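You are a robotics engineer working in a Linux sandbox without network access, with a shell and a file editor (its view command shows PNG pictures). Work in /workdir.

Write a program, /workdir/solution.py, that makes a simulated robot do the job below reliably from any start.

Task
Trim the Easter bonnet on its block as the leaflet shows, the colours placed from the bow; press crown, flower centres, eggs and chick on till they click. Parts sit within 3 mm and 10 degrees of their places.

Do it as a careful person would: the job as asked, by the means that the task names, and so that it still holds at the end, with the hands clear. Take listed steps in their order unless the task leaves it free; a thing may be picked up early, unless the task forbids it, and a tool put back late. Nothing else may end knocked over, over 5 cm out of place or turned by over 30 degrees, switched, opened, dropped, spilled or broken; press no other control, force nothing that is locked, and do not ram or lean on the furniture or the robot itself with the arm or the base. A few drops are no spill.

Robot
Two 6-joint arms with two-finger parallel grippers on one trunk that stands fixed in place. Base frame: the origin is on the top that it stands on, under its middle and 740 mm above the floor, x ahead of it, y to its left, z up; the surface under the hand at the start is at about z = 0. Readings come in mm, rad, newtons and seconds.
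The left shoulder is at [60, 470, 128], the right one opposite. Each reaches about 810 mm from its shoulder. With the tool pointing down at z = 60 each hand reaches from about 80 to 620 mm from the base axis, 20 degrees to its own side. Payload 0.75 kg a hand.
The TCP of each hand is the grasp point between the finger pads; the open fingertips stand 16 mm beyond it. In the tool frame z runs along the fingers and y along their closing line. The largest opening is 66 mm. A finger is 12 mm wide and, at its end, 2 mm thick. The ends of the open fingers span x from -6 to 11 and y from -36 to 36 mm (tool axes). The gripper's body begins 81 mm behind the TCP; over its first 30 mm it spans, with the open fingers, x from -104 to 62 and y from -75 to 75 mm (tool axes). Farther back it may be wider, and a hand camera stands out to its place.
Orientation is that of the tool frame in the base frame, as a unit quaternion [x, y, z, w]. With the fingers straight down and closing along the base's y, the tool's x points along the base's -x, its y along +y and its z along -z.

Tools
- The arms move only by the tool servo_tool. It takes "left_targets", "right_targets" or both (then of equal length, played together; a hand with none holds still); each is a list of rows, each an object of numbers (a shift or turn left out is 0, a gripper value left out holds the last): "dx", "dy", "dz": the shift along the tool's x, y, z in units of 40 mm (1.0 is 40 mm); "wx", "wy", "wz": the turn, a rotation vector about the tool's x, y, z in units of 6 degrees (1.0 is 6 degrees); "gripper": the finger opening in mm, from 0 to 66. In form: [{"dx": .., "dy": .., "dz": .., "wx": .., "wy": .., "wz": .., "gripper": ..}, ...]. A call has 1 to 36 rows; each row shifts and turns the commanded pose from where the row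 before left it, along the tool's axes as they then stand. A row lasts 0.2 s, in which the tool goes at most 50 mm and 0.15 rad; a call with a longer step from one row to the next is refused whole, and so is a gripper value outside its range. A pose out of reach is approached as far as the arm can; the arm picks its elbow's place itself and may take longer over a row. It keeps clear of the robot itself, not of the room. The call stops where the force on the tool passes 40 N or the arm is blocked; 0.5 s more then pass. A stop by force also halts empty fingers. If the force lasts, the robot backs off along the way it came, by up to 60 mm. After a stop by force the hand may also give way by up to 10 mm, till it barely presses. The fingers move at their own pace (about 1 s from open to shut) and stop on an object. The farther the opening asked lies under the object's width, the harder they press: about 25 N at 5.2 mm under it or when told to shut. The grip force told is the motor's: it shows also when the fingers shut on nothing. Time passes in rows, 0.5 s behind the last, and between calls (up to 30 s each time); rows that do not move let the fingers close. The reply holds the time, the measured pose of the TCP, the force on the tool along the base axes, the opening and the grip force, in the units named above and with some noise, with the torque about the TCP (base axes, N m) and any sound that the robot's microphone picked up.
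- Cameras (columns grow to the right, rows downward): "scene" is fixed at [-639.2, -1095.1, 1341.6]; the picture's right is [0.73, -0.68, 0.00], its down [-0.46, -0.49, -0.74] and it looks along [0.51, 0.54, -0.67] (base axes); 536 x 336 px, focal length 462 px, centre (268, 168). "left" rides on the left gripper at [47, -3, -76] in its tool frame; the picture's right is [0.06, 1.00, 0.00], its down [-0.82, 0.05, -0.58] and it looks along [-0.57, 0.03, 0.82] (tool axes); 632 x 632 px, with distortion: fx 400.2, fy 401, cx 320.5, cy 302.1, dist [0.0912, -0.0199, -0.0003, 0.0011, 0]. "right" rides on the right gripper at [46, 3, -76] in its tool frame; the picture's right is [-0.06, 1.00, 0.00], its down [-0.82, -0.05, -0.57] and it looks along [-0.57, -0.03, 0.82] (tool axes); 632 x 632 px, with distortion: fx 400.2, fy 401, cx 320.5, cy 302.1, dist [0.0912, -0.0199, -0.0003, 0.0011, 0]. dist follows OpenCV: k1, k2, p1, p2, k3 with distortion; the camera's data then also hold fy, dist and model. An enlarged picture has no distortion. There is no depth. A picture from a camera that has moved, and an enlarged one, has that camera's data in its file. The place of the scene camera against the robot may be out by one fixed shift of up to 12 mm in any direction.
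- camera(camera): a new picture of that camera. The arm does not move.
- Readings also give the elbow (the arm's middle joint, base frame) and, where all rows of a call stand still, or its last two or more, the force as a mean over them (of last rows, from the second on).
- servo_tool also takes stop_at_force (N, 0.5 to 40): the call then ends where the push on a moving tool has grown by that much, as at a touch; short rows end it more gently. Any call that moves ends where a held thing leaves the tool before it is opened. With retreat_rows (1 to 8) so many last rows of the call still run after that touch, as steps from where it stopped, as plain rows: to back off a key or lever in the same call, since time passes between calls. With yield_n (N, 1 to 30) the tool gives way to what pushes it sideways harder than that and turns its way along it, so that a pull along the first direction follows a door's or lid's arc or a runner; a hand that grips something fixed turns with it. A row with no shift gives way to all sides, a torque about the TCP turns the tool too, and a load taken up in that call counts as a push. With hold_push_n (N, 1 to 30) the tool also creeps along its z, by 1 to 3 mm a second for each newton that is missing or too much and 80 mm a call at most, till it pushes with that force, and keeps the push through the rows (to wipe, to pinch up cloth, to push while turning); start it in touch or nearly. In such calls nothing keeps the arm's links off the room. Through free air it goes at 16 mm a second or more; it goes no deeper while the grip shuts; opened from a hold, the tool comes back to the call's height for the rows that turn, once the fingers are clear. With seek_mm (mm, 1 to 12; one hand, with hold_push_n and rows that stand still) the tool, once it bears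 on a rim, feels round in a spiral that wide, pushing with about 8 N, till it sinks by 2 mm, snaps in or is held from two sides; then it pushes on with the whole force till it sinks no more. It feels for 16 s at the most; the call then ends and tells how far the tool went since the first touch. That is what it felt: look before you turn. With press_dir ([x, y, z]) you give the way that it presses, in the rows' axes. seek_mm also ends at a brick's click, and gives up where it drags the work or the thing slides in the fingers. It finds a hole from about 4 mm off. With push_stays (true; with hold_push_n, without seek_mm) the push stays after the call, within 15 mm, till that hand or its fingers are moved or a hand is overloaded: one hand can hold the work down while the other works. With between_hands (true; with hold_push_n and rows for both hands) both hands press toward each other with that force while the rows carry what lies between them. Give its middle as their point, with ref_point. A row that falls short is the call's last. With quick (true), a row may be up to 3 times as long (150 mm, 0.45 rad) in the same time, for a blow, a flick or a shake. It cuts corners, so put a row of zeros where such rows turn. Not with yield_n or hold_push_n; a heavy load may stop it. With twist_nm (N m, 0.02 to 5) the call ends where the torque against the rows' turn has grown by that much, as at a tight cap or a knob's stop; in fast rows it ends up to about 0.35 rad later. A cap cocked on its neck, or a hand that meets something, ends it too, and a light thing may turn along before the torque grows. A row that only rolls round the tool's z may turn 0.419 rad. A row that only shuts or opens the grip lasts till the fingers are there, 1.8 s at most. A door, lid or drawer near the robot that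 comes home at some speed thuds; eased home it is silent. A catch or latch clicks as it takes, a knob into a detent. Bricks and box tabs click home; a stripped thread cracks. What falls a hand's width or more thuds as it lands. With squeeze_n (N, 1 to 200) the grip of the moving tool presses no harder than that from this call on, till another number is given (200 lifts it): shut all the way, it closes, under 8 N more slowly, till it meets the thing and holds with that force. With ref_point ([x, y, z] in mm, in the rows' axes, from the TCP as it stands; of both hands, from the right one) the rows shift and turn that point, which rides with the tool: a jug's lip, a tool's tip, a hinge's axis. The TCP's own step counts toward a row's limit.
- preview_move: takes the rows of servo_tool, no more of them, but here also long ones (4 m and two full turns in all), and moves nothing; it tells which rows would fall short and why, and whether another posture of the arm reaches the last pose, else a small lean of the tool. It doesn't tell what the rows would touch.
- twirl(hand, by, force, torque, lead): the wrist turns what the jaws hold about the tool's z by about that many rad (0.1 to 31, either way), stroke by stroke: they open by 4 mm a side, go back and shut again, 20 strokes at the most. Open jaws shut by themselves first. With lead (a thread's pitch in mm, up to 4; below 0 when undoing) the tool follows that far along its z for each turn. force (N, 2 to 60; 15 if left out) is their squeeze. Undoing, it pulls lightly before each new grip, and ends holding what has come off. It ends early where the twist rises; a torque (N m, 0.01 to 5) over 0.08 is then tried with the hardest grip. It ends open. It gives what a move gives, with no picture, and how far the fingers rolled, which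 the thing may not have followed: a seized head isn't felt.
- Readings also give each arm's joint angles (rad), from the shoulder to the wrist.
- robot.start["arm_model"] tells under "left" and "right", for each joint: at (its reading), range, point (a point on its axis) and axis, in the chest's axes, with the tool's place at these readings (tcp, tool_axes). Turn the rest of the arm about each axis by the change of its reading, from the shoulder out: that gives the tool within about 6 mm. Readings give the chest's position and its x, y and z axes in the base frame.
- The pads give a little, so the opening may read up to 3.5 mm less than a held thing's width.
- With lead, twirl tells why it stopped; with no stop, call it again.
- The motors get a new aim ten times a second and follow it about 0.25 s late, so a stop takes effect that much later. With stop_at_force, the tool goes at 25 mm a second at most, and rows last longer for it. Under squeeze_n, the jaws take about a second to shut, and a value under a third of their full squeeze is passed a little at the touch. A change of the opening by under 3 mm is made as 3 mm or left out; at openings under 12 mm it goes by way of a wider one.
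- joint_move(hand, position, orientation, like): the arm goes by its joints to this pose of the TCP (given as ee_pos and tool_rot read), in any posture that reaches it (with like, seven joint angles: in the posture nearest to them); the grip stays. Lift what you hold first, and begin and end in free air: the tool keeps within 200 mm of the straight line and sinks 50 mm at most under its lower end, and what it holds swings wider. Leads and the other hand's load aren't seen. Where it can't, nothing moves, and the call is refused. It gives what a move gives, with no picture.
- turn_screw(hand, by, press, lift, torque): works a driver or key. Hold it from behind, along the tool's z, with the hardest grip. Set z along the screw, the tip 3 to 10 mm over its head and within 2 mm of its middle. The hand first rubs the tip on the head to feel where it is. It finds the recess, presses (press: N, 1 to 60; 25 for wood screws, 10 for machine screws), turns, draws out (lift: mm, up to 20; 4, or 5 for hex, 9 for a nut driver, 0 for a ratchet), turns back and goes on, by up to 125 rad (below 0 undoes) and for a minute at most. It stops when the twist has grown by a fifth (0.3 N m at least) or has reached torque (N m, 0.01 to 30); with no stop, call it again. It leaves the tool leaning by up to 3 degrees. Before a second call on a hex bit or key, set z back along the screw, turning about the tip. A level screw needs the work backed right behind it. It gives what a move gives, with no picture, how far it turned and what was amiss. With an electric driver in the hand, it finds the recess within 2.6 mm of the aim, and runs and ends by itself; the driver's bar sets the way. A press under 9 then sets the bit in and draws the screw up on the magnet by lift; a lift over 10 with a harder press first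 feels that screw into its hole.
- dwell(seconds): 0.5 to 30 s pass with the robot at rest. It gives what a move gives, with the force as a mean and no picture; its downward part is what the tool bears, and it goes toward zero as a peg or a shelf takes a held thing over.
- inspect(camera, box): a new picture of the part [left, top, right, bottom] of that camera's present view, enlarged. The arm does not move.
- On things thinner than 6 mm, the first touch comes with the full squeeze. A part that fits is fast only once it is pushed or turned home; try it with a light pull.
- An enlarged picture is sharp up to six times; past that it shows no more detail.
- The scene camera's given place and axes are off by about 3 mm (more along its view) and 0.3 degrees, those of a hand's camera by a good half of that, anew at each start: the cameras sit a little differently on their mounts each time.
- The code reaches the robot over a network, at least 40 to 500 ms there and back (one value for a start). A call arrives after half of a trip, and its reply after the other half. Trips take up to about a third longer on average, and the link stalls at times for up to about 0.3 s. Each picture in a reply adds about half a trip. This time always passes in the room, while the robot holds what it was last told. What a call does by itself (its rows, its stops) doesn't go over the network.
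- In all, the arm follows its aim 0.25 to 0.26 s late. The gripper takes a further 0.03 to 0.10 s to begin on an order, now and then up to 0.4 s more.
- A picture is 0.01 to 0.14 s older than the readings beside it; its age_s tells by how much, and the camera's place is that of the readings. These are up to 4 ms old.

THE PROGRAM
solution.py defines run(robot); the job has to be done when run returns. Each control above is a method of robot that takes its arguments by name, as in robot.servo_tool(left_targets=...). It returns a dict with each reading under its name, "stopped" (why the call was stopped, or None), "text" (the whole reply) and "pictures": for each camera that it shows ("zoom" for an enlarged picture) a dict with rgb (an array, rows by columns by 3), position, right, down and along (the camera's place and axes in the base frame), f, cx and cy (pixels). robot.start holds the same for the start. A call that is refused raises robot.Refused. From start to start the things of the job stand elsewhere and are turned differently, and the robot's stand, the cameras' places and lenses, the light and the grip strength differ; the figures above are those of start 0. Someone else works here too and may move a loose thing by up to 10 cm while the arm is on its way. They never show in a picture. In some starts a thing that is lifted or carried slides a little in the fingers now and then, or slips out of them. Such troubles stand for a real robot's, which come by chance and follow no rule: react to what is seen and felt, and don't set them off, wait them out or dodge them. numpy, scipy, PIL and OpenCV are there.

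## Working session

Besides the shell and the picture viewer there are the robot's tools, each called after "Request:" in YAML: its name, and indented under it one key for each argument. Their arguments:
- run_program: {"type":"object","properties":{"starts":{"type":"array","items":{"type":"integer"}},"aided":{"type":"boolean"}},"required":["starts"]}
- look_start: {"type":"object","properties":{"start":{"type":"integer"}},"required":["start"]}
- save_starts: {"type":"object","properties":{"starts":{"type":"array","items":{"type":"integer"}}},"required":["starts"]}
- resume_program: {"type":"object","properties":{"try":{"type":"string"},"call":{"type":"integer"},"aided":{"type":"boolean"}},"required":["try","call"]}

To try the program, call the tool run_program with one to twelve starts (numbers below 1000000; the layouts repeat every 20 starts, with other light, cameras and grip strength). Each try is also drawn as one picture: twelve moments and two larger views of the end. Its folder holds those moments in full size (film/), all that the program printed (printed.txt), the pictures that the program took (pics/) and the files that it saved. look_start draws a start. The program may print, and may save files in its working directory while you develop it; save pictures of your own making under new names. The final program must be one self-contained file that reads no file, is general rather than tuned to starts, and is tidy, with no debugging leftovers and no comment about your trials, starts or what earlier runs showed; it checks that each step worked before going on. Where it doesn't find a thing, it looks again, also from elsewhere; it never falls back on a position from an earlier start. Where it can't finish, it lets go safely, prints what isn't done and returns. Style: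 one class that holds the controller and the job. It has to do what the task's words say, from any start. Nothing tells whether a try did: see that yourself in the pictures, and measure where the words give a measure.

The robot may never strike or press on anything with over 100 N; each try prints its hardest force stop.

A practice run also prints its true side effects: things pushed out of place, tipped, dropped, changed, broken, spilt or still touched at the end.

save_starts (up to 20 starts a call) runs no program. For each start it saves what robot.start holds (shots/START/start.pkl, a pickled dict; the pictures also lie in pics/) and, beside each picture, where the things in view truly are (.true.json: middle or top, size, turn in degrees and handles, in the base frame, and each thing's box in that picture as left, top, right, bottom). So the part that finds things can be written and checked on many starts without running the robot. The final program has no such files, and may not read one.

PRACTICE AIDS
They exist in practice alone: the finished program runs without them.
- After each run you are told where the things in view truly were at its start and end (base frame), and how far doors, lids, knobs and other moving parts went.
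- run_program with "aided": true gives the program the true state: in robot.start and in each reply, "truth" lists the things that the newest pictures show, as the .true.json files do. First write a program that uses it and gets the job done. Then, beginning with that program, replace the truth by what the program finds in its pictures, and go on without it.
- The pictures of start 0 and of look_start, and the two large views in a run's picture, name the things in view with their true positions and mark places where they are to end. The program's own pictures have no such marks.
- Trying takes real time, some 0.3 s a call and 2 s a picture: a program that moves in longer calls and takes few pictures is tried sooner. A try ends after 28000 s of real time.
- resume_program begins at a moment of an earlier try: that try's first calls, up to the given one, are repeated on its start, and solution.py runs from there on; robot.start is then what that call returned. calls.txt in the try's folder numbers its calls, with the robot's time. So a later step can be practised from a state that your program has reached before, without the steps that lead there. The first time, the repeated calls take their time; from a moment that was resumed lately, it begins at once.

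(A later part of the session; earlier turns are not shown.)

View /workdir/tmp/m.png

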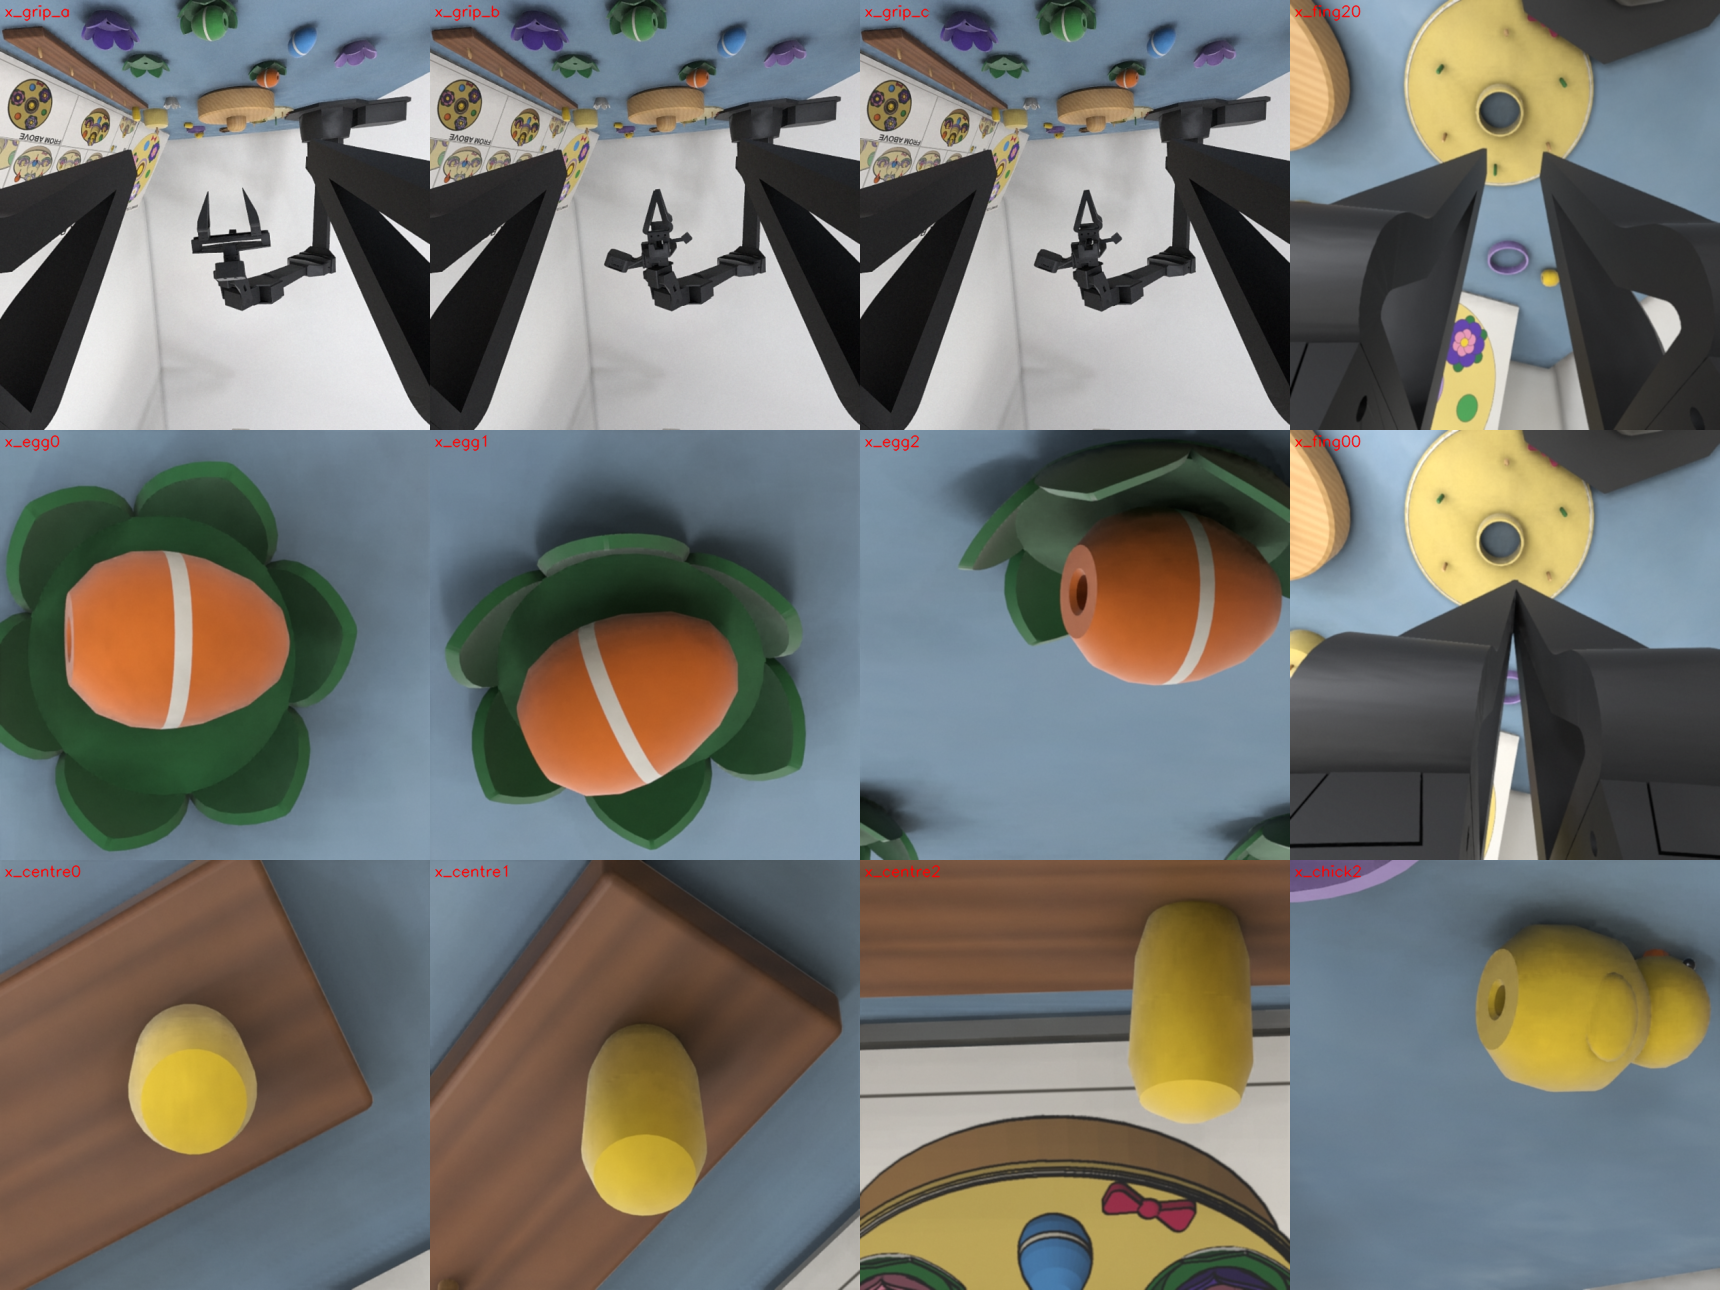

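```bash
cd /workdir; ls; ls runs exp tmp; cat exp/base.py; cat exp/vis.py
```

```text
exp
mont.py
pics
runs
shots
solution.py
start0
tmp
exp:
base.py
e1.py
e2.py
e3.py
e4.py
e5.py
e6.py
vis.py

runs:
002_start1
003_start1
004_start1
005_start1
006_start1
007_start1
007_start13
008_start1
008_start13
008_start15
008_start5
009_start10
009_start16

tmp:
a.py
cal.pkl
cal.py
cal2.py
cal3.py
k.py
m.png
m0.png
m1.png
m2.png
o.py
import numpy as np, cv2, json, pickle, time
from scipy.spatial.transform import Rotation as Rot
np.set_printoptions(precision=3,suppress=True,linewidth=200)
DOWN=np.array([[-1.,0,0],[0,1,0],[0,0,-1]])
def rz(a): c,s=np.cos(a),np.sin(a); return np.array([[c,-s,0],[s,c,0],[0,0,1.]])
def ry(a): c,s=np.cos(a),np.sin(a); return np.array([[c,0,s],[0,1.,0],[-s,0,c]])
def ori(yaw,pitch=0,roll=0): return rz(np.radians(yaw))@ry(-np.radians(pitch))@DOWN@rz(np.radians(roll))
SH={'left':np.array([60.,470,128]),'right':np.array([60.,-470,128])}
SG={'left':np.array([-1,1,1,-1,1,-1.]),'right':np.ones(6)}
LO=np.array([-3.054,-1.815,0.035,-3.054,-1.83,-3.054]);HI=np.array([3.054,1.2217,3.106,3.054,2.199,3.054])
def chain(h,q):
    R1=rz(q[0]);R2=R1@ry(q[1]);E=SH[h]+R2@[59.5,0,300];R3=R2@ry(q[2]);W=E+300*R3[:,2]
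    R4=R3@rz(q[3]);R5=R4@ry(q[4]);R6=R5@rz(q[5]);p=W+199.8*R6[:,2]
    ax=np.array([[0,0,1.],R1[:,1],R1[:,1],R3[:,2],R4[:,1],R5[:,2]]);pt=np.array([SH[h],SH[h],E,W,W,W])
    return p,R6,ax,pt
def fk(h,q): return chain(h,q)[:2]
def jac(h,q):
    p,R,ax,pt=chain(h,q); return np.vstack([np.cross(ax,p-pt).T,ax.T])
def ik(h,p,R,near=None):
    W=np.asarray(p,float)-199.8*R[:,2]-SH[h];q1=np.arctan2(W[1],W[0]);r=np.hypot(W[0],W[1]);D=np.hypot(r,W[2])
    L1=np.hypot(59.5,300);a0=np.arctan2(59.5,300);c=(D*D-L1*L1-9e4)/(600*L1)
    if abs(c)>1: return None
    e=np.arccos(c);u=np.arctan2(r,W[2])-np.arctan2(300*np.sin(e),L1+300*np.cos(e));q2=u-a0;q3=e+a0
    M=(rz(q1)@ry(q2+q3)).T@R;q5=np.arccos(np.clip(M[2,2],-1,1));q4=np.arctan2(M[1,2],M[0,2]);q6=np.arctan2(M[2,1],-M[2,0])
    return np.array([q1,q2,q3,q4,q5,q6])
class B:
    def __init__(s,robot):
        s.r=robot; s.last=robot.start; s.qc={h:s.q(h) for h in('left','right')}; s.log=[]; s.verbose=True
        s.log.append(('start',{k:v for k,v in robot.start.items() if k!='pictures'}))
    def pose(s,h): return np.array(s.last[h+'_ee_pos'],float),Rot.from_quat(s.last[h+'_tool_rot']).as_matrix()
    def q(s,h): return ik(h,*s.pose(h))
    def rows(s,h,qs,grip=None):
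        rows=[];p0,R0=fk(h,s.qc[h])
        for q in qs:
            p,R=fk(h,q);d=R0.T@(p-p0)/40;w=np.degrees(Rot.from_matrix(R0.T@R).as_rotvec())/6
            row=dict(zip(['dx','dy','dz','wx','wy','wz'],map(float,[*d,*w])))
            if grip is not None: row['gripper']=grip
            rows.append(row);p0,R0=p,R
        return rows
    def play(s,h,qs,grip=None,**kw):
        for i in range(0,len(qs),36):
            s.last=s.r.servo_tool(**{h+'_targets':s.rows(h,qs[i:i+36],grip)},**kw); s.qc[h]=qs[i:i+36][-1]
            if s.last['stopped']: print('STOP',s.last['stopped'])
        s.log.append(('go',h,s.qc[h].copy(),{k:v for k,v in s.last.items() if k not in('pictures','truth')}))
        if s.verbose:
            pm,Rm=s.pose(h);p,R=fk(h,s.qc[h])
            print(h,'cmd',p,'err',pm-p,np.degrees(Rot.from_matrix(Rm@R.T).as_rotvec()),'F',s.last[h+'_force'],'q',s.q(h),s.last[h+'_grip_width'])
    def goq(s,h,q,step=35,grip=None,hold=0,**kw):
        q0=s.qc[h];ts=np.linspace(0,1,11);P=[fk(h,q0+t*(q-q0)) for t in ts]
        n=10*max(max(np.linalg.norm(a[0]-b[0])/step,Rot.from_matrix(a[1].T@b[1]).magnitude()/0.13) for a,b in zip(P,P[1:]))
        n=int(np.ceil(max(n,1,np.abs(q-q0).max()/0.15)))
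        s.play(h,[q0+(q-q0)*min(1,(i+1)/n) for i in range(n+hold)],grip,**kw)
    def go(s,h,p,R=None,**kw):
        if R is None: R=fk(h,s.qc[h])[1]
        q=ik(h,p,R)
        if q is None or (q<LO).any() or (q>HI).any() or q[4]<0.25 or q[2]<0.4: print('UNREACHABLE',p,q); return False
        s.goq(h,q,**kw); return True
    def line(s,h,d,step=10,grip=None,hold=0,**kw):
        p,R=fk(h,s.qc[h]);n=int(np.ceil(max(1,np.linalg.norm(d)/step)))
        s.play(h,[ik(h,p+np.array(d)*min(1,(i+1)/n),R) for i in range(n+hold)],grip,**kw)
    def pic(s,name,cam,box=None):
        r=s.r.camera(camera=cam) if box is None else s.r.inspect(camera=cam,box=[int(v) for v in box])
        p=list(r['pictures'].values())[0]
        cv2.imwrite(f'x_{name}.png',p['rgb'][:,:,::-1])
        s.log.append(('pic',name,cam,{k:v for k,v in p.items() if k!='rgb'},{k:v for k,v in s.last.items() if k not in('pictures','truth')},r.get('truth'),{h:v.copy() for h,v in s.qc.items()}))
        return p
    def save(s): pickle.dump(s.log,open('log.pkl','wb'))
def proj(p,X):
    d=np.asarray(X,float)-p['position']; z=d@p['along']
    return np.stack([p['cx']+p['f']*(d@p['right'])/z,p['cy']+p['f']*(d@p['down'])/z],-1)
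def az(h,X): return np.degrees(np.arctan2(X[1]-SH[h][1],X[0]-SH[h][0]))
def look(b,h,X,yaw,pitch,dist,roll=0):
    R=ori(yaw,pitch,roll); cam=np.array([47.,0,-76]); d=np.array([-0.30,0,0.954])
    return b.go(h,np.array(X,float)-R@(cam+d*dist),R)
def zoom(b,h,name,p,X,size):
    u=proj(p,X); z=(np.array(X)-p['position'])@p['along']; s=min(315,p['f']*size/z/2)
    u=np.clip(u,s,632-s)
    return b.pic(name,h,[u[0]-s,u[1]-s,u[0]+s,u[1]+s])
import numpy as np, cv2, pickle
from scipy.spatial.transform import Rotation as Rot
def rv(w): return Rot.from_rotvec(w).as_matrix()
class View:
    def __init__(s,p):
        s.rgb=p['rgb'];s.pos=np.array(p['position'],float)
        u,_,vt=np.linalg.svd(np.array([p['right'],p['down'],p['along']],float).T);s.R=u@vt
        s.f=np.array([p['f'],p.get('fy',p['f'])]);s.c=np.array([p['cx'],p['cy']])-0.5;s.dist=np.array(p.get('dist',np.zeros(5)),float)
        s.img=cv2.GaussianBlur(s.rgb.astype(np.float32),(0,0),0.7)
    def project(s,X):
        d=(np.asarray(X,float)-s.pos)@s.R;xy=d[...,:2]/np.maximum(d[...,2:],1.)
        k1,k2,p1,p2,_=s.dist;x,y=xy[...,0],xy[...,1];r2=np.minimum(x*x+y*y,2.);g=1+k1*r2+k2*r2*r2
        return np.stack([x*g+2*p1*x*y+p2*(r2+2*x*x),y*g+p1*(r2+2*y*y)+2*p2*x*y],-1)*s.f+s.c
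    def ray(s,uv):
        K=np.array([[s.f[0],0,s.c[0]],[0,s.f[1],s.c[1]],[0,0,1]])
        xy=cv2.undistortPoints(np.asarray(uv,float).reshape(-1,1,2),K,s.dist).reshape(-1,2)
        return (np.c_[xy,np.ones(len(xy))]@s.R.T).reshape(*np.shape(uv)[:-1],3)
    def on_plane(s,uv,z):
        d=s.ray(uv);return s.pos+d*((z-s.pos[2])/d[...,2:])
    def sample(s,uv,img=None):
        uv=uv.astype(np.float32);return cv2.remap(s.img if img is None else img,uv[...,0],uv[...,1],cv2.INTER_LINEAR,borderMode=cv2.BORDER_REPLICATE)
def lathe(prof,n=48,at=(0,0,0)):
    a=np.arange(n)*2*np.pi/n
    return np.concatenate([np.c_[r*np.cos(a),r*np.sin(a),np.full(n,z)] for r,z in prof])+at
def outline(view,P,step):
    """samples on the convex outline of points P: index pairs, fractions, uv, outward normals"""
    uv=view.project(P);h=cv2.convexHull(uv.astype(np.float32),returnPoints=False)[:,0]
    a,b=h,np.roll(h,-1);e=uv[b]-uv[a];L=np.linalg.norm(e,axis=1)+1e-9;c=np.r_[0,np.cumsum(L)]
    n=max(8,min(400,int(c[-1]/step)));t=(np.arange(n)+.5)*c[-1]/n;k=np.searchsorted(c,t)-1;f=(t-c[k])/L[k]
    nr=np.c_[e[k,1],-e[k,0]]/L[k,None];p=uv[a[k]]+e[k]*f[:,None]
    if np.sum((p-p.mean(0))*nr)<0:nr=-nr
    return a[k],b[k],f,p,nr,uv[h]
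def load(run):
    L=pickle.load(open(f'/workdir/runs/{run}/log.pkl','rb'));out={}
    for g in L:
        if g[0]=='pic':
            p=dict(g[3]);p['rgb']=cv2.imread(f'/workdir/runs/{run}/x_{g[1]}.png')[:,:,::-1].copy()
            v=View(p);v.cam=g[2];v.read=g[4];v.truth=g[5];v.qc=g[6] if len(g)>6 else None;out[g[1]]=v
    return L[0][1],out
```

```bash
cd /workdir; cat tmp/cal.py; cat tmp/cal3.py; cat exp/e6.py; cat mont.py
```

```text
import sys; sys.path.insert(0,'/workdir/exp')
from base import *
from vis import *
from scipy.optimize import least_squares
G0=dict(T=3.,rf=63.,re=63.,af=80.,ae=20.,hf=24.,he=18.,rc=20.,hc=23.,rp=2.)
def model(g):
    P=[lathe([(95,0),(95,g['T'])],180),lathe([(g['rc'],g['hc'])],60)]
    for k in range(3):
        for r,a,h in((g['rf'],g['af'],g['hf']),(g['re'],g['ae'],g['he'])):
            a=np.radians(a+120*k);P.append(lathe([(g['rp'],g['T']),(g['rp'],g['T']+h-2),(1,g['T']+h)],16,(r*np.cos(a),r*np.sin(a),0)))
    return P
def feats(v):
    I=v.img+4;v.yb=np.log(I[...,0]*I[...,1])/2-np.log(I[...,2]);v.rg=np.log(I[...,0]/I[...,1]);v.lum=np.log(I.mean(2))
    v.fing=cv2.dilate(cv2.morphologyEx((v.img.max(2)<60).astype(np.uint8),cv2.MORPH_OPEN,np.ones((15,15))),np.ones((13,13)))
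def corr(v,P,R,t,L):
    out=[]
    for i,p in enumerate(P):
        a,b,f,uv,n,_=outline(v,p@R.T+t,4 if i<2 else 1.5)
        l=L if i!=1 else min(L,3)
        s=np.arange(-l,l+.01,.5);pts=uv[:,None]+n[:,None]*s[None,:,None]
        if i==0: d=-np.gradient(v.sample(pts,v.yb),axis=1);th=.04
        elif i==1: d=np.gradient(v.sample(pts,v.img[...,0]),axis=1);th=3
        else: d=np.gradient(v.sample(pts,v.img[...,1] if i%2 else v.img[...,0]),axis=1);th=3
        k=np.clip(d.argmax(1),1,len(s)-2);r=np.arange(len(k));y0,y1,y2=d[r,k-1],d[r,k],d[r,k+1]
        o=s[k]+.5*np.clip(.5*(y0-y2)/np.minimum(y0-2*y1+y2,-1e-6),-1,1)
        ok=(y1>th)&(uv>5).all(1)&(uv<626).all(1)&(v.sample(uv[None],v.fing)[0]==0)
        out.append((i,a[ok],b[ok],f[ok],(uv+n*o[:,None])[ok],n[ok]))
    return out
def res(v,P,R,t,C): return np.concatenate([((v.project((P[i][a]*(1-f[:,None])+P[i][b]*f[:,None])@R.T+t)-u)*n).sum(1) for i,a,b,f,u,n in C])
def fit(v,P,R,t,Ls):
    for L in Ls:
        C=corr(v,P,R,t,L)
        x=least_squares(lambda x:res(v,P,rv(x[:3]/100)@R,t+x[3:],C),np.zeros(6),loss='cauchy',f_scale=L/5).x
        R=rv(x[:3]/100)@R;t=t+x[3:]
    return R,t,C
def init(v,c0):
    m=((v.yb>.35)&(v.rg<.25)&(v.rg>-.05)).astype(np.uint8)
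    n,lab,st,cen=cv2.connectedComponentsWithStats(m);u=v.project(c0)
    k=1+np.argmax(st[1:,4]*np.exp(-np.linalg.norm(cen[1:]-u,axis=1)/100))
    cs,_=cv2.findContours((lab==k).astype(np.uint8),cv2.RETR_EXTERNAL,cv2.CHAIN_APPROX_NONE);c=max(cs,key=len)[:,0]
    hull=np.zeros_like(m);cv2.fillConvexPoly(hull,cv2.convexHull(c),1)
    c=c[(v.fing[c[:,1],c[:,0]]==0)&(c>3).all(1)&(c<628).all(1)];rays=v.ray(c.astype(float))
    def f(x):
        R=rv([x[0]/100,x[1]/100,0]);o=(v.pos-c0-x[2:])@R;d=rays@R;p=o+d*(-o[2]/d[:,2:]);return np.r_[np.hypot(p[:,0],p[:,1])-94,x[:2]*.1]
    x=least_squares(f,np.zeros(5),loss='soft_l1',f_scale=.5).x;R=rv([x[0]/100,x[1]/100,0]);t=c0+x[2:]-R[:,2]*3
    return R,t,hull
if __name__=='__main__':
    V=[]
    for run in ['008_start1','008_start13','008_start5','008_start15']:
        st,vs=load(run);T={t['name']:t for t in st['truth']}['bonnet brim'];c0=np.array([*T['centre'][:2],3.])
        for name,v in vs.items():
            feats(v);R,t,hull=init(v,c0)
            yy,xx=np.nonzero((v.rg>.7)&(hull>0));
            if len(xx)<50: continue
            o=(v.pos-t)@R;d=v.ray(np.c_[xx,yy].astype(float))@R;p=o+d*((6-o[2])/d[:,2:]);p=np.median(p,0)
            R=R@rz(np.arctan2(p[1],p[0]));v.name=run+name;v.T=T
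            v.pose=(R,t);V.append(v)
        print(run,T['yaw'],[round(np.degrees(np.arctan2(v.pose[0][1,0],v.pose[0][0,0]))) for v in V[-6:]],np.hypot(*p[:2]))
    g=dict(G0);keys=list(g)
    for it in range(5):
        P=model(g);A=[];B=[]
        for v in V:
            R,t,C=fit(v,P,*v.pose,[10,6,4] if it<2 else [4,2.5]);v.pose=(R,t);r=res(v,P,R,t,C);v.rms=np.median(abs(r));v.n=len(r)
            Jp=np.array([res(v,P,rv(e[:3]/100)@R,t+e[3:],C)-r for e in np.eye(6)*.01]).T/.01
            Jg=np.array([res(v,model({**g,k:g[k]+.01}),R,t,C)-r for k in keys]).T/.01
            w=1/np.sqrt(1+(r/(1. if it<2 else .5))**2);Jp*=w[:,None];Jg*=w[:,None];Q=np.linalg.qr(Jp)[0]
            A.append(Jg-Q@(Q.T@Jg));B.append(r*w-Q@(Q.T@(r*w)))
        A=np.vstack(A+[np.eye(len(keys))*1.]);B=np.concatenate(B+[np.zeros(len(keys))]);dx=-np.linalg.lstsq(A,B)[0]*1.3
        g={k:round(g[k]+d,2) for k,d in zip(keys,dx)};print(g,np.median([v.rms for v in V]))
    pickle.dump([(v.name,v.pose,v.T,v.pos,v.R,v.read,v.qc,v.rms,v.n) for v in V],open('tmp/cal.pkl','wb'))
    ims=[]
    for v in V[14:20]:
        im=cv2.resize(v.rgb[:,:,::-1],None,fx=2,fy=2,interpolation=cv2.INTER_CUBIC)[:640,250:1000].copy()
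        for p in P:
            for u in outline(v,p@v.pose[0].T+v.pose[1],3)[3]: cv2.circle(im,(int(u[0]*2+1-250),int(u[1]*2+1)),1,(0,0,255),-1)
        ims.append(im)
    cv2.imwrite('tmp/m.png',np.vstack([np.hstack(ims[:2]),np.hstack(ims[2:4])]))
import sys; sys.path.insert(0,'/workdir/tmp')
from cal2 import *
def gtau(q):
    p,R,ax,pt=chain(h,q);W=pt[3];E=pt[2]
    ms=[(0.8,SH[h]+.65*(E-SH[h])),(0.75,E+.55*(W-E)),(0.9,W+80*R[:,2])]
    first=[0,0,1,2,2,2]
    return np.array([sum(m*np.cross((c-pt[j])/1e3,[0,0,-9.81])@ax[j] for m,c in ms[first[j]:]) for j in range(6)])
def camerr(v,x,use):
    q=v['q']+x[:6]/100
    if 'sag' in use: q=q+v['g']*np.array([0,x[6],x[7],x[8],x[9],0])/1000
    if 'bl' in use: q=q+np.tanh((v['qc']-v['q']-v['m'])/.004)*x[10:16]/1000
    if 'gain' in use: q=q+(v['q']-v['qm'])*x[31:37]/100
    p,R=fk(h,q)
    if 'base' in use: Rb=rv(x[25:28]/100);p=Rb@(p-SH[h])+SH[h]+x[28:31];R=Rb@R
    p0,R0=fk(h,v['q'])
    Rc=R@R0.T@v['Rc']@rv(x[16:19]/100);pos=p+R@(R0.T@(v['pos']-p0)+x[19:22])
    Rw=rz(np.radians(v['T']['yaw']-90)+x[22]/100);tw=np.array([*(v['T']['centre'][:2]+x[23:25]),0])
    return np.r_[(Rc@v['tb']+pos-tw),Rot.from_matrix(Rc@v['Rb']@Rw.T).as_rotvec()]
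sig=np.r_[[4]*6,[10]*4,[10]*6,[.3]*3,[1.5]*3,.7,.4,.4,[2]*3,[4]*3,[2]*6]
for run in ['008_start1','008_start13','008_start15']:
    V=[v for v in data(run) if v['name']!='008_start1v14']
    m=np.median([v['qc']-v['q'] for v in V],0);qm=np.mean([v['q'] for v in V],0)
    for v in V: v['g']=gtau(v['q']);v['m']=m;v['qm']=qm
    for use in [[],['sag'],['sag','bl'],['sag','base'],['sag','gain'],['sag','base','bl']]:
        f=lambda x:np.r_[np.concatenate([camerr(v,x,use)/np.r_[[.3]*3,[.002]*3] for v in V]),x/sig]
        x=least_squares(f,np.zeros(37),loss='soft_l1').x;r=np.array([camerr(v,x,use) for v in V]);r[:,3:]*=57.3
        print(run,use,'rms',np.median(abs(r),0)*1.48,'off deg',x[:6]*.573,'sag',x[6:10],'cam',x[16:19]*.573,x[19:22],'\n       ',('bl',x[10:16]) if 'bl' in use else '',('base',x[25:28]*.573,x[28:31]) if 'base' in use else '',x[31:37] if 'gain' in use else '')
def run(robot):
    b=B(robot); h='left'; b.verbose=False
    T={}
    def upd(L):
        for t in L or []:
            if t['name'] not in T or t['centre'][1]>T[t['name']]['centre'][1]: T[t['name']]=t
    upd(robot.start['truth'])
    b.go('right',[330,-470,220],ori(0,0))
    X=np.array(T['bonnet brim']['centre']);X[2]=3
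    a=az(h,X); rng=np.random.default_rng(1); n=0
    while n<7:
        yaw=a+rng.uniform(-50,50);pitch=rng.uniform(-30,30);roll=rng.uniform(-70,70);dist=rng.uniform(250,330)
        R=ori(yaw,pitch,roll); cam=np.array([47.,0,-76]); d=np.array([-0.29,0,0.957])
        p=X-R@(cam+d*dist); q=ik(h,p,R)
        if q is None or (q<LO+.1).any() or (q>HI-.1).any() or q[4]<0.4 or q[2]<0.5 or p[2]<130 or p[0]>430 or p[0]<170 or abs(q[3])>1.3: continue
        b.goq(h,q,hold=1); b.pic(f'v{n:02d}',h); n+=1
    for w in (66,50,35,20,8,0):
        b.play(h,[b.qc[h]]*2,grip=w); b.pic(f'fing{w:02d}',h)
    b.play(h,[b.qc[h]]*2,grip=66)
    names=['wooden hat block','bonnet crown','lilac hatband','yarn nest','felt chick','flower centre','felt leaf ring','L','S','egg']
    for name in names:
        if name=='L': t=max((t for k,t in T.items() if k.startswith('large')),key=lambda t:t['centre'][1])
        elif name=='S': t=max((t for k,t in T.items() if k.startswith('small')),key=lambda t:t['centre'][1])
        elif name=='egg':
            c=[t for k,t in T.items() if k.endswith('egg')]
            if not c: continue
            t=max(c,key=lambda t:t['centre'][1])
        else: t=T[name]
        X=np.array(t['centre']);size=max(t['size'])*1.25+25;print(t)
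        for k,(dy,pitch,dist) in enumerate([(0,-12,200),(-25,20,230),(25,48,270)]):
            if 'block' in name: dist+=70
            for pt in (pitch,pitch+10,pitch-10,pitch-20):
                R=ori(az(h,X)+dy,pt);p=X-R@(np.array([47.,0,-76])+np.array([-0.3,0,0.954])*dist);q=ik(h,p,R)
                if q is not None and q[4]>0.3 and q[2]>0.4 and q[4]<2.15 and q[1]>-1: break
            else: continue
            if k==0: 
                b.line(h,[0,0,max(1,170-fk(h,b.qc[h])[0][2])],step=35); q2=ik(h,p+[0,0,60],R)
                if q2 is not None: b.goq(h,q2)
            b.goq(h,q,hold=1)
            nm=name.split()[-1]+str(k)
            pc=b.pic(nm+'_w',h); upd(b.log[-1][5]); zoom(b,h,nm,pc,X,size)
    b.line(h,[0,0,60],step=35)
    b.go(h,[330,170,200],ori(-90,0))
    b.go('right',[300,-260,150],ori(90,62)); b.pic('grip_a','right')
    b.go(h,[330,170,200],ori(0,0)); b.pic('grip_b','right')
    b.go(h,[330,170,200],ori(0,0),grip=20,hold=4); b.pic('grip_c','right')
    b.go(h,[330,330,250],ori(-20,0))
    b.go('right',[440,-100,180],ori(30,35)); pc=b.pic('lf','right')
    b.save()
import sys,cv2,numpy as np,glob
# usage: mont.py cols scale files...
cols=int(sys.argv[1]); sc=float(sys.argv[2]); fs=sys.argv[3:]
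ims=[]
for f in fs:
    im=cv2.imread(f); im=cv2.resize(im,None,fx=sc,fy=sc,interpolation=cv2.INTER_CUBIC if sc>1 else cv2.INTER_AREA)
    cv2.putText(im,f.split('/')[-1][:-4],(4,16),0,0.5,(0,0,255),1,cv2.LINE_AA); ims.append(im)
H=max(i.shape[0] for i in ims);W=max(i.shape[1] for i in ims)
rows=(len(ims)+cols-1)//cols
M=np.zeros((rows*H,cols*W,3),np.uint8)
for k,i in enumerate(ims): M[k//cols*H:k//cols*H+i.shape[0],k%cols*W:k%cols*W+i.shape[1]]=i
cv2.imwrite('/workdir/tmp/m.png',M)
```

View /workdir/start0/pics/000_scene.png

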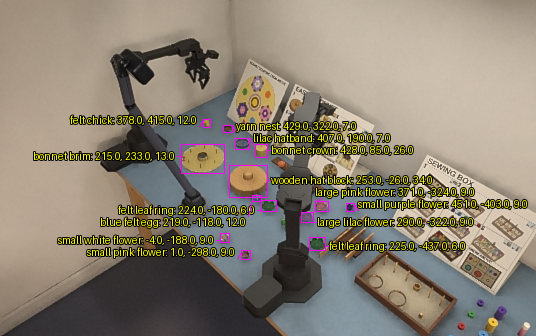

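```bash
cd /workdir; ls runs/009_start10 | tr '\n' ' '; cd runs/009_start10; python ../../mont.py 6 0.42 x_crown{0,1,2}.png x_hatband{0,1,2}.png x_nest{0,1,2}.png x_chick{0,1,2}.png x_centre{0,1,2}.png x_ring{0,1,2}.png x_L{0,1,2}.png x_S{0,1,2}.png x_egg{0,1,2}.png x_block{0,1,2}.png
```

```text
calls.txt film film.png log.pkl pics printed.txt solution.py x_L0.png x_L0_w.png x_L1.png x_L1_w.png x_L2.png x_L2_w.png x_S0.png x_S0_w.png x_S1.png x_S1_w.png x_S2.png x_S2_w.png x_block0.png x_block0_w.png x_block1.png x_block1_w.png x_block2.png x_block2_w.png x_centre0.png x_centre0_w.png x_centre1.png x_centre1_w.png x_centre2.png x_centre2_w.png x_chick0.png x_chick0_w.png x_chick1.png x_chick1_w.png x_chick2.png x_chick2_w.png x_crown0.png x_crown0_w.png x_crown1.png x_crown1_w.png x_crown2.png x_crown2_w.png x_egg0.png x_egg0_w.png x_egg1.png x_egg1_w.png x_egg2.png x_egg2_w.png x_fing00.png x_fing08.png x_fing20.png x_fing35.png x_fing50.png x_fing66.png x_grip_a.png x_grip_b.png x_grip_c.png x_hatband0.png x_hatband0_w.png x_hatband1.png x_hatband1_w.png x_hatband2.png x_hatband2_w.png x_lf.png x_nest0.png x_nest0_w.png x_nest1.png x_nest1_w.png x_nest2.png x_nest2_w.png x_ring0.png x_ring0_w.png x_ring1.png x_ring1_w.png x_ring2.png x_ring2_w.png x_v00.png x_v01.png x_v02.png x_v03.png x_v04.png x_v05.png x_v06.png 
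```

View /workdir/tmp/m.png

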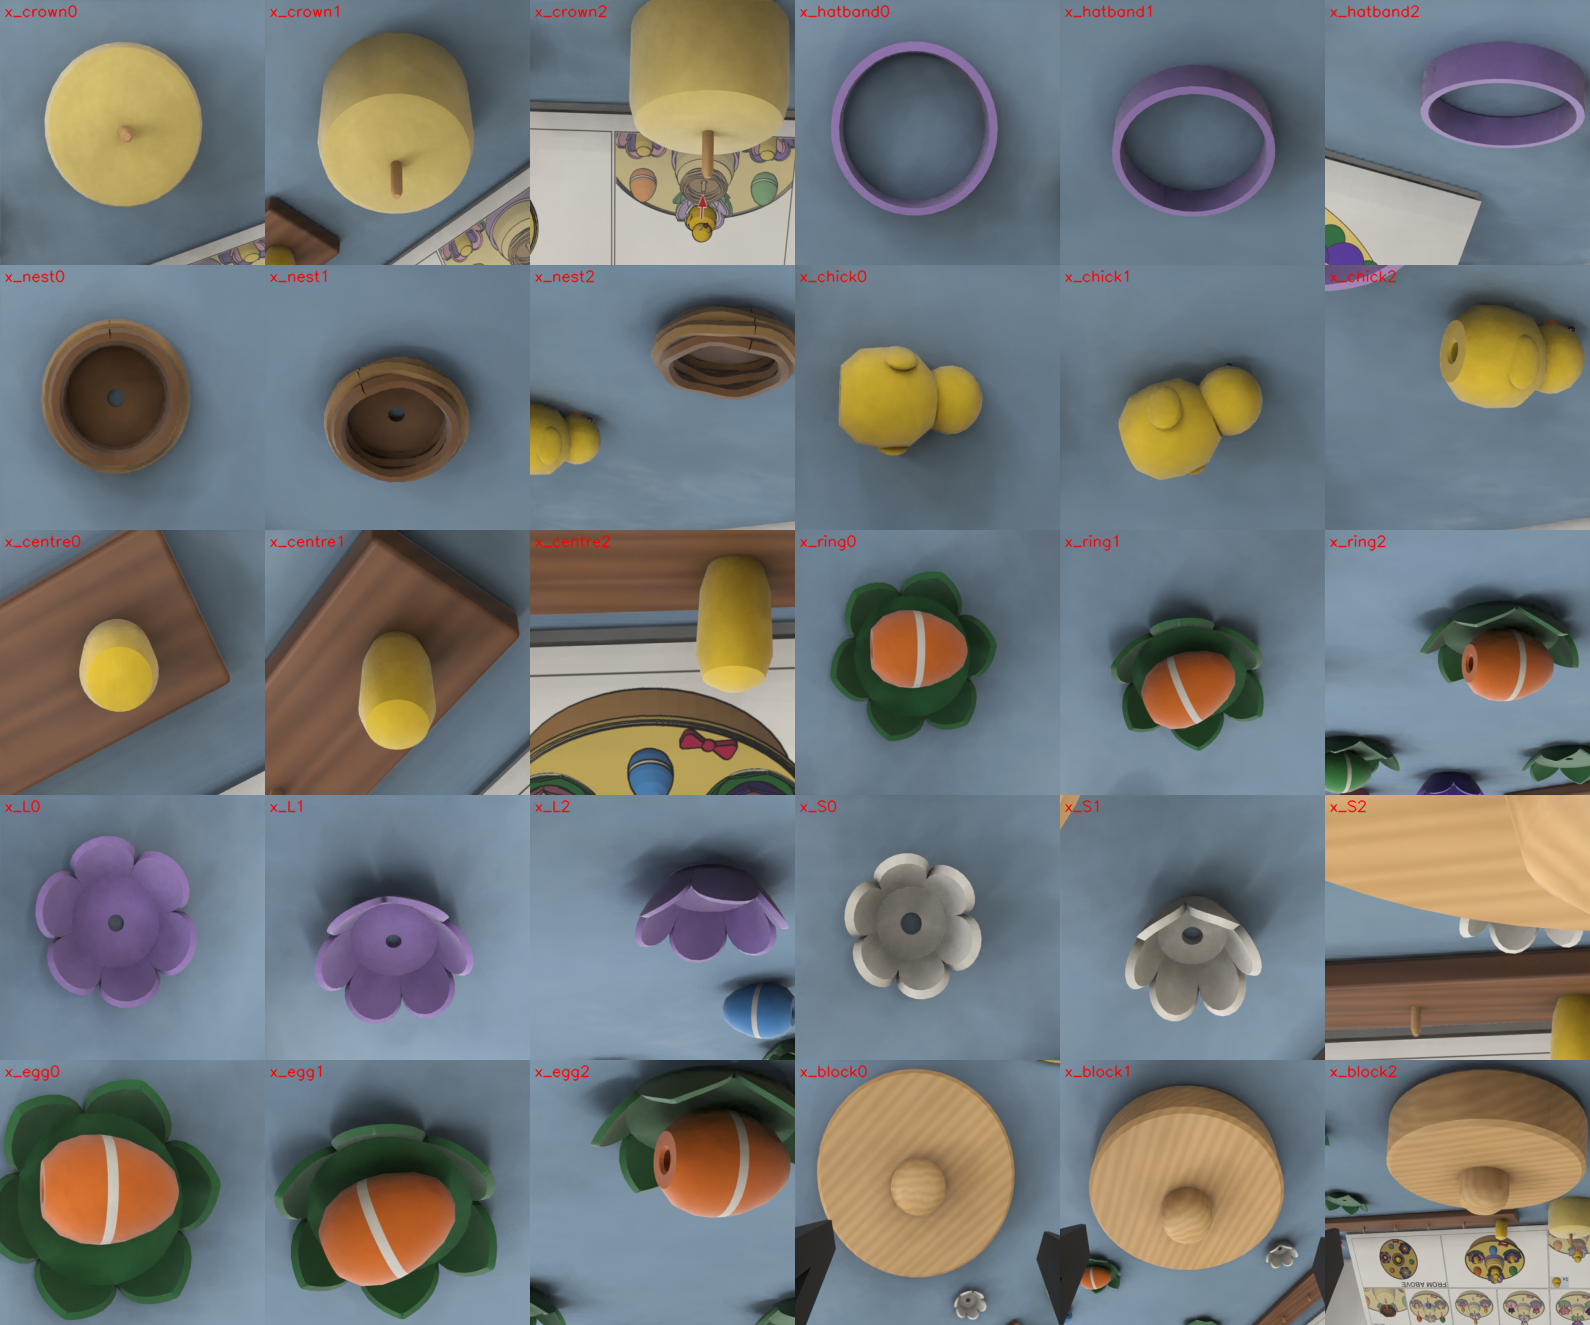

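View /workdir/runs/006_start1/x_lf_a.png

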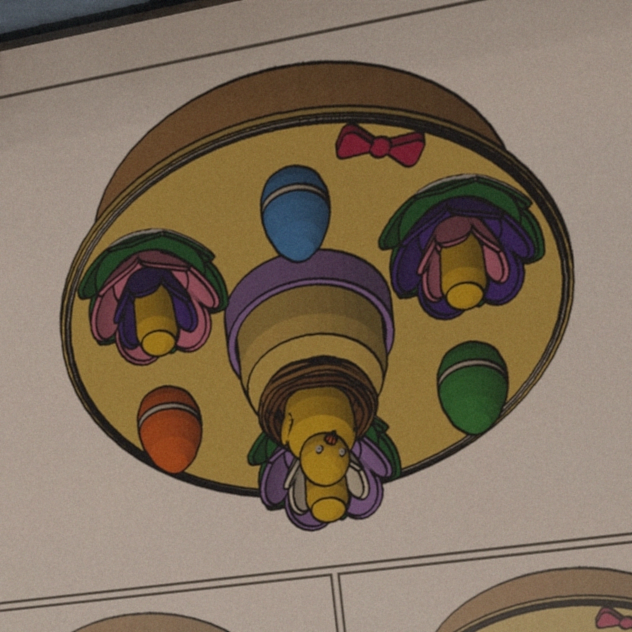

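```bash
cd /workdir; python mont.py 3 1 runs/009_start16/x_S2.png runs/009_start10/x_lf.png runs/009_start10/x_grip_a.png runs/009_start10/x_grip_b.png runs/009_start10/x_fing66.png runs/009_start10/x_fing20.png; ls runs/006_start1 runs/005_start1 runs/004_start1 | tr '\n' ' '
```

```text
runs/004_start1: calls.txt film film.png log.pkl pics printed.txt solution.py x_leaf0.png x_leaf1.png x_leaf2.png x_leaf3.png x_lf.png x_lf2.png x_lf2_0.png x_lf2_1.png x_lf2_2.png  runs/005_start1: calls.txt film film.png log.pkl pics printed.txt solution.py x_leaf0.png x_leaf0_w.png x_leaf1.png x_leaf1_w.png x_lf.png x_pinkL0.png x_pinkL0_w.png x_pinkL1.png x_pinkL1_w.png x_purS0.png x_purS0_w.png x_purS1.png x_purS1_w.png  runs/006_start1: calls.txt film film.png pics printed.txt solution.py x_band0.png x_band0_w.png x_band1_w.png x_cen0.png x_cen0_w.png x_cen1.png x_cen1_w.png x_chick0.png x_chick0_w.png x_chick1.png x_chick1_w.png x_chick2.png x_chick2_w.png x_eggc0.png x_eggc0_w.png x_eggc1.png x_eggc1_w.png x_eggc2.png x_eggc2_w.png x_lf_a.png x_lf_b.png x_lf_bw.png x_nest0.png x_nest0_w.png x_nest1.png x_nest1_w.png 
```

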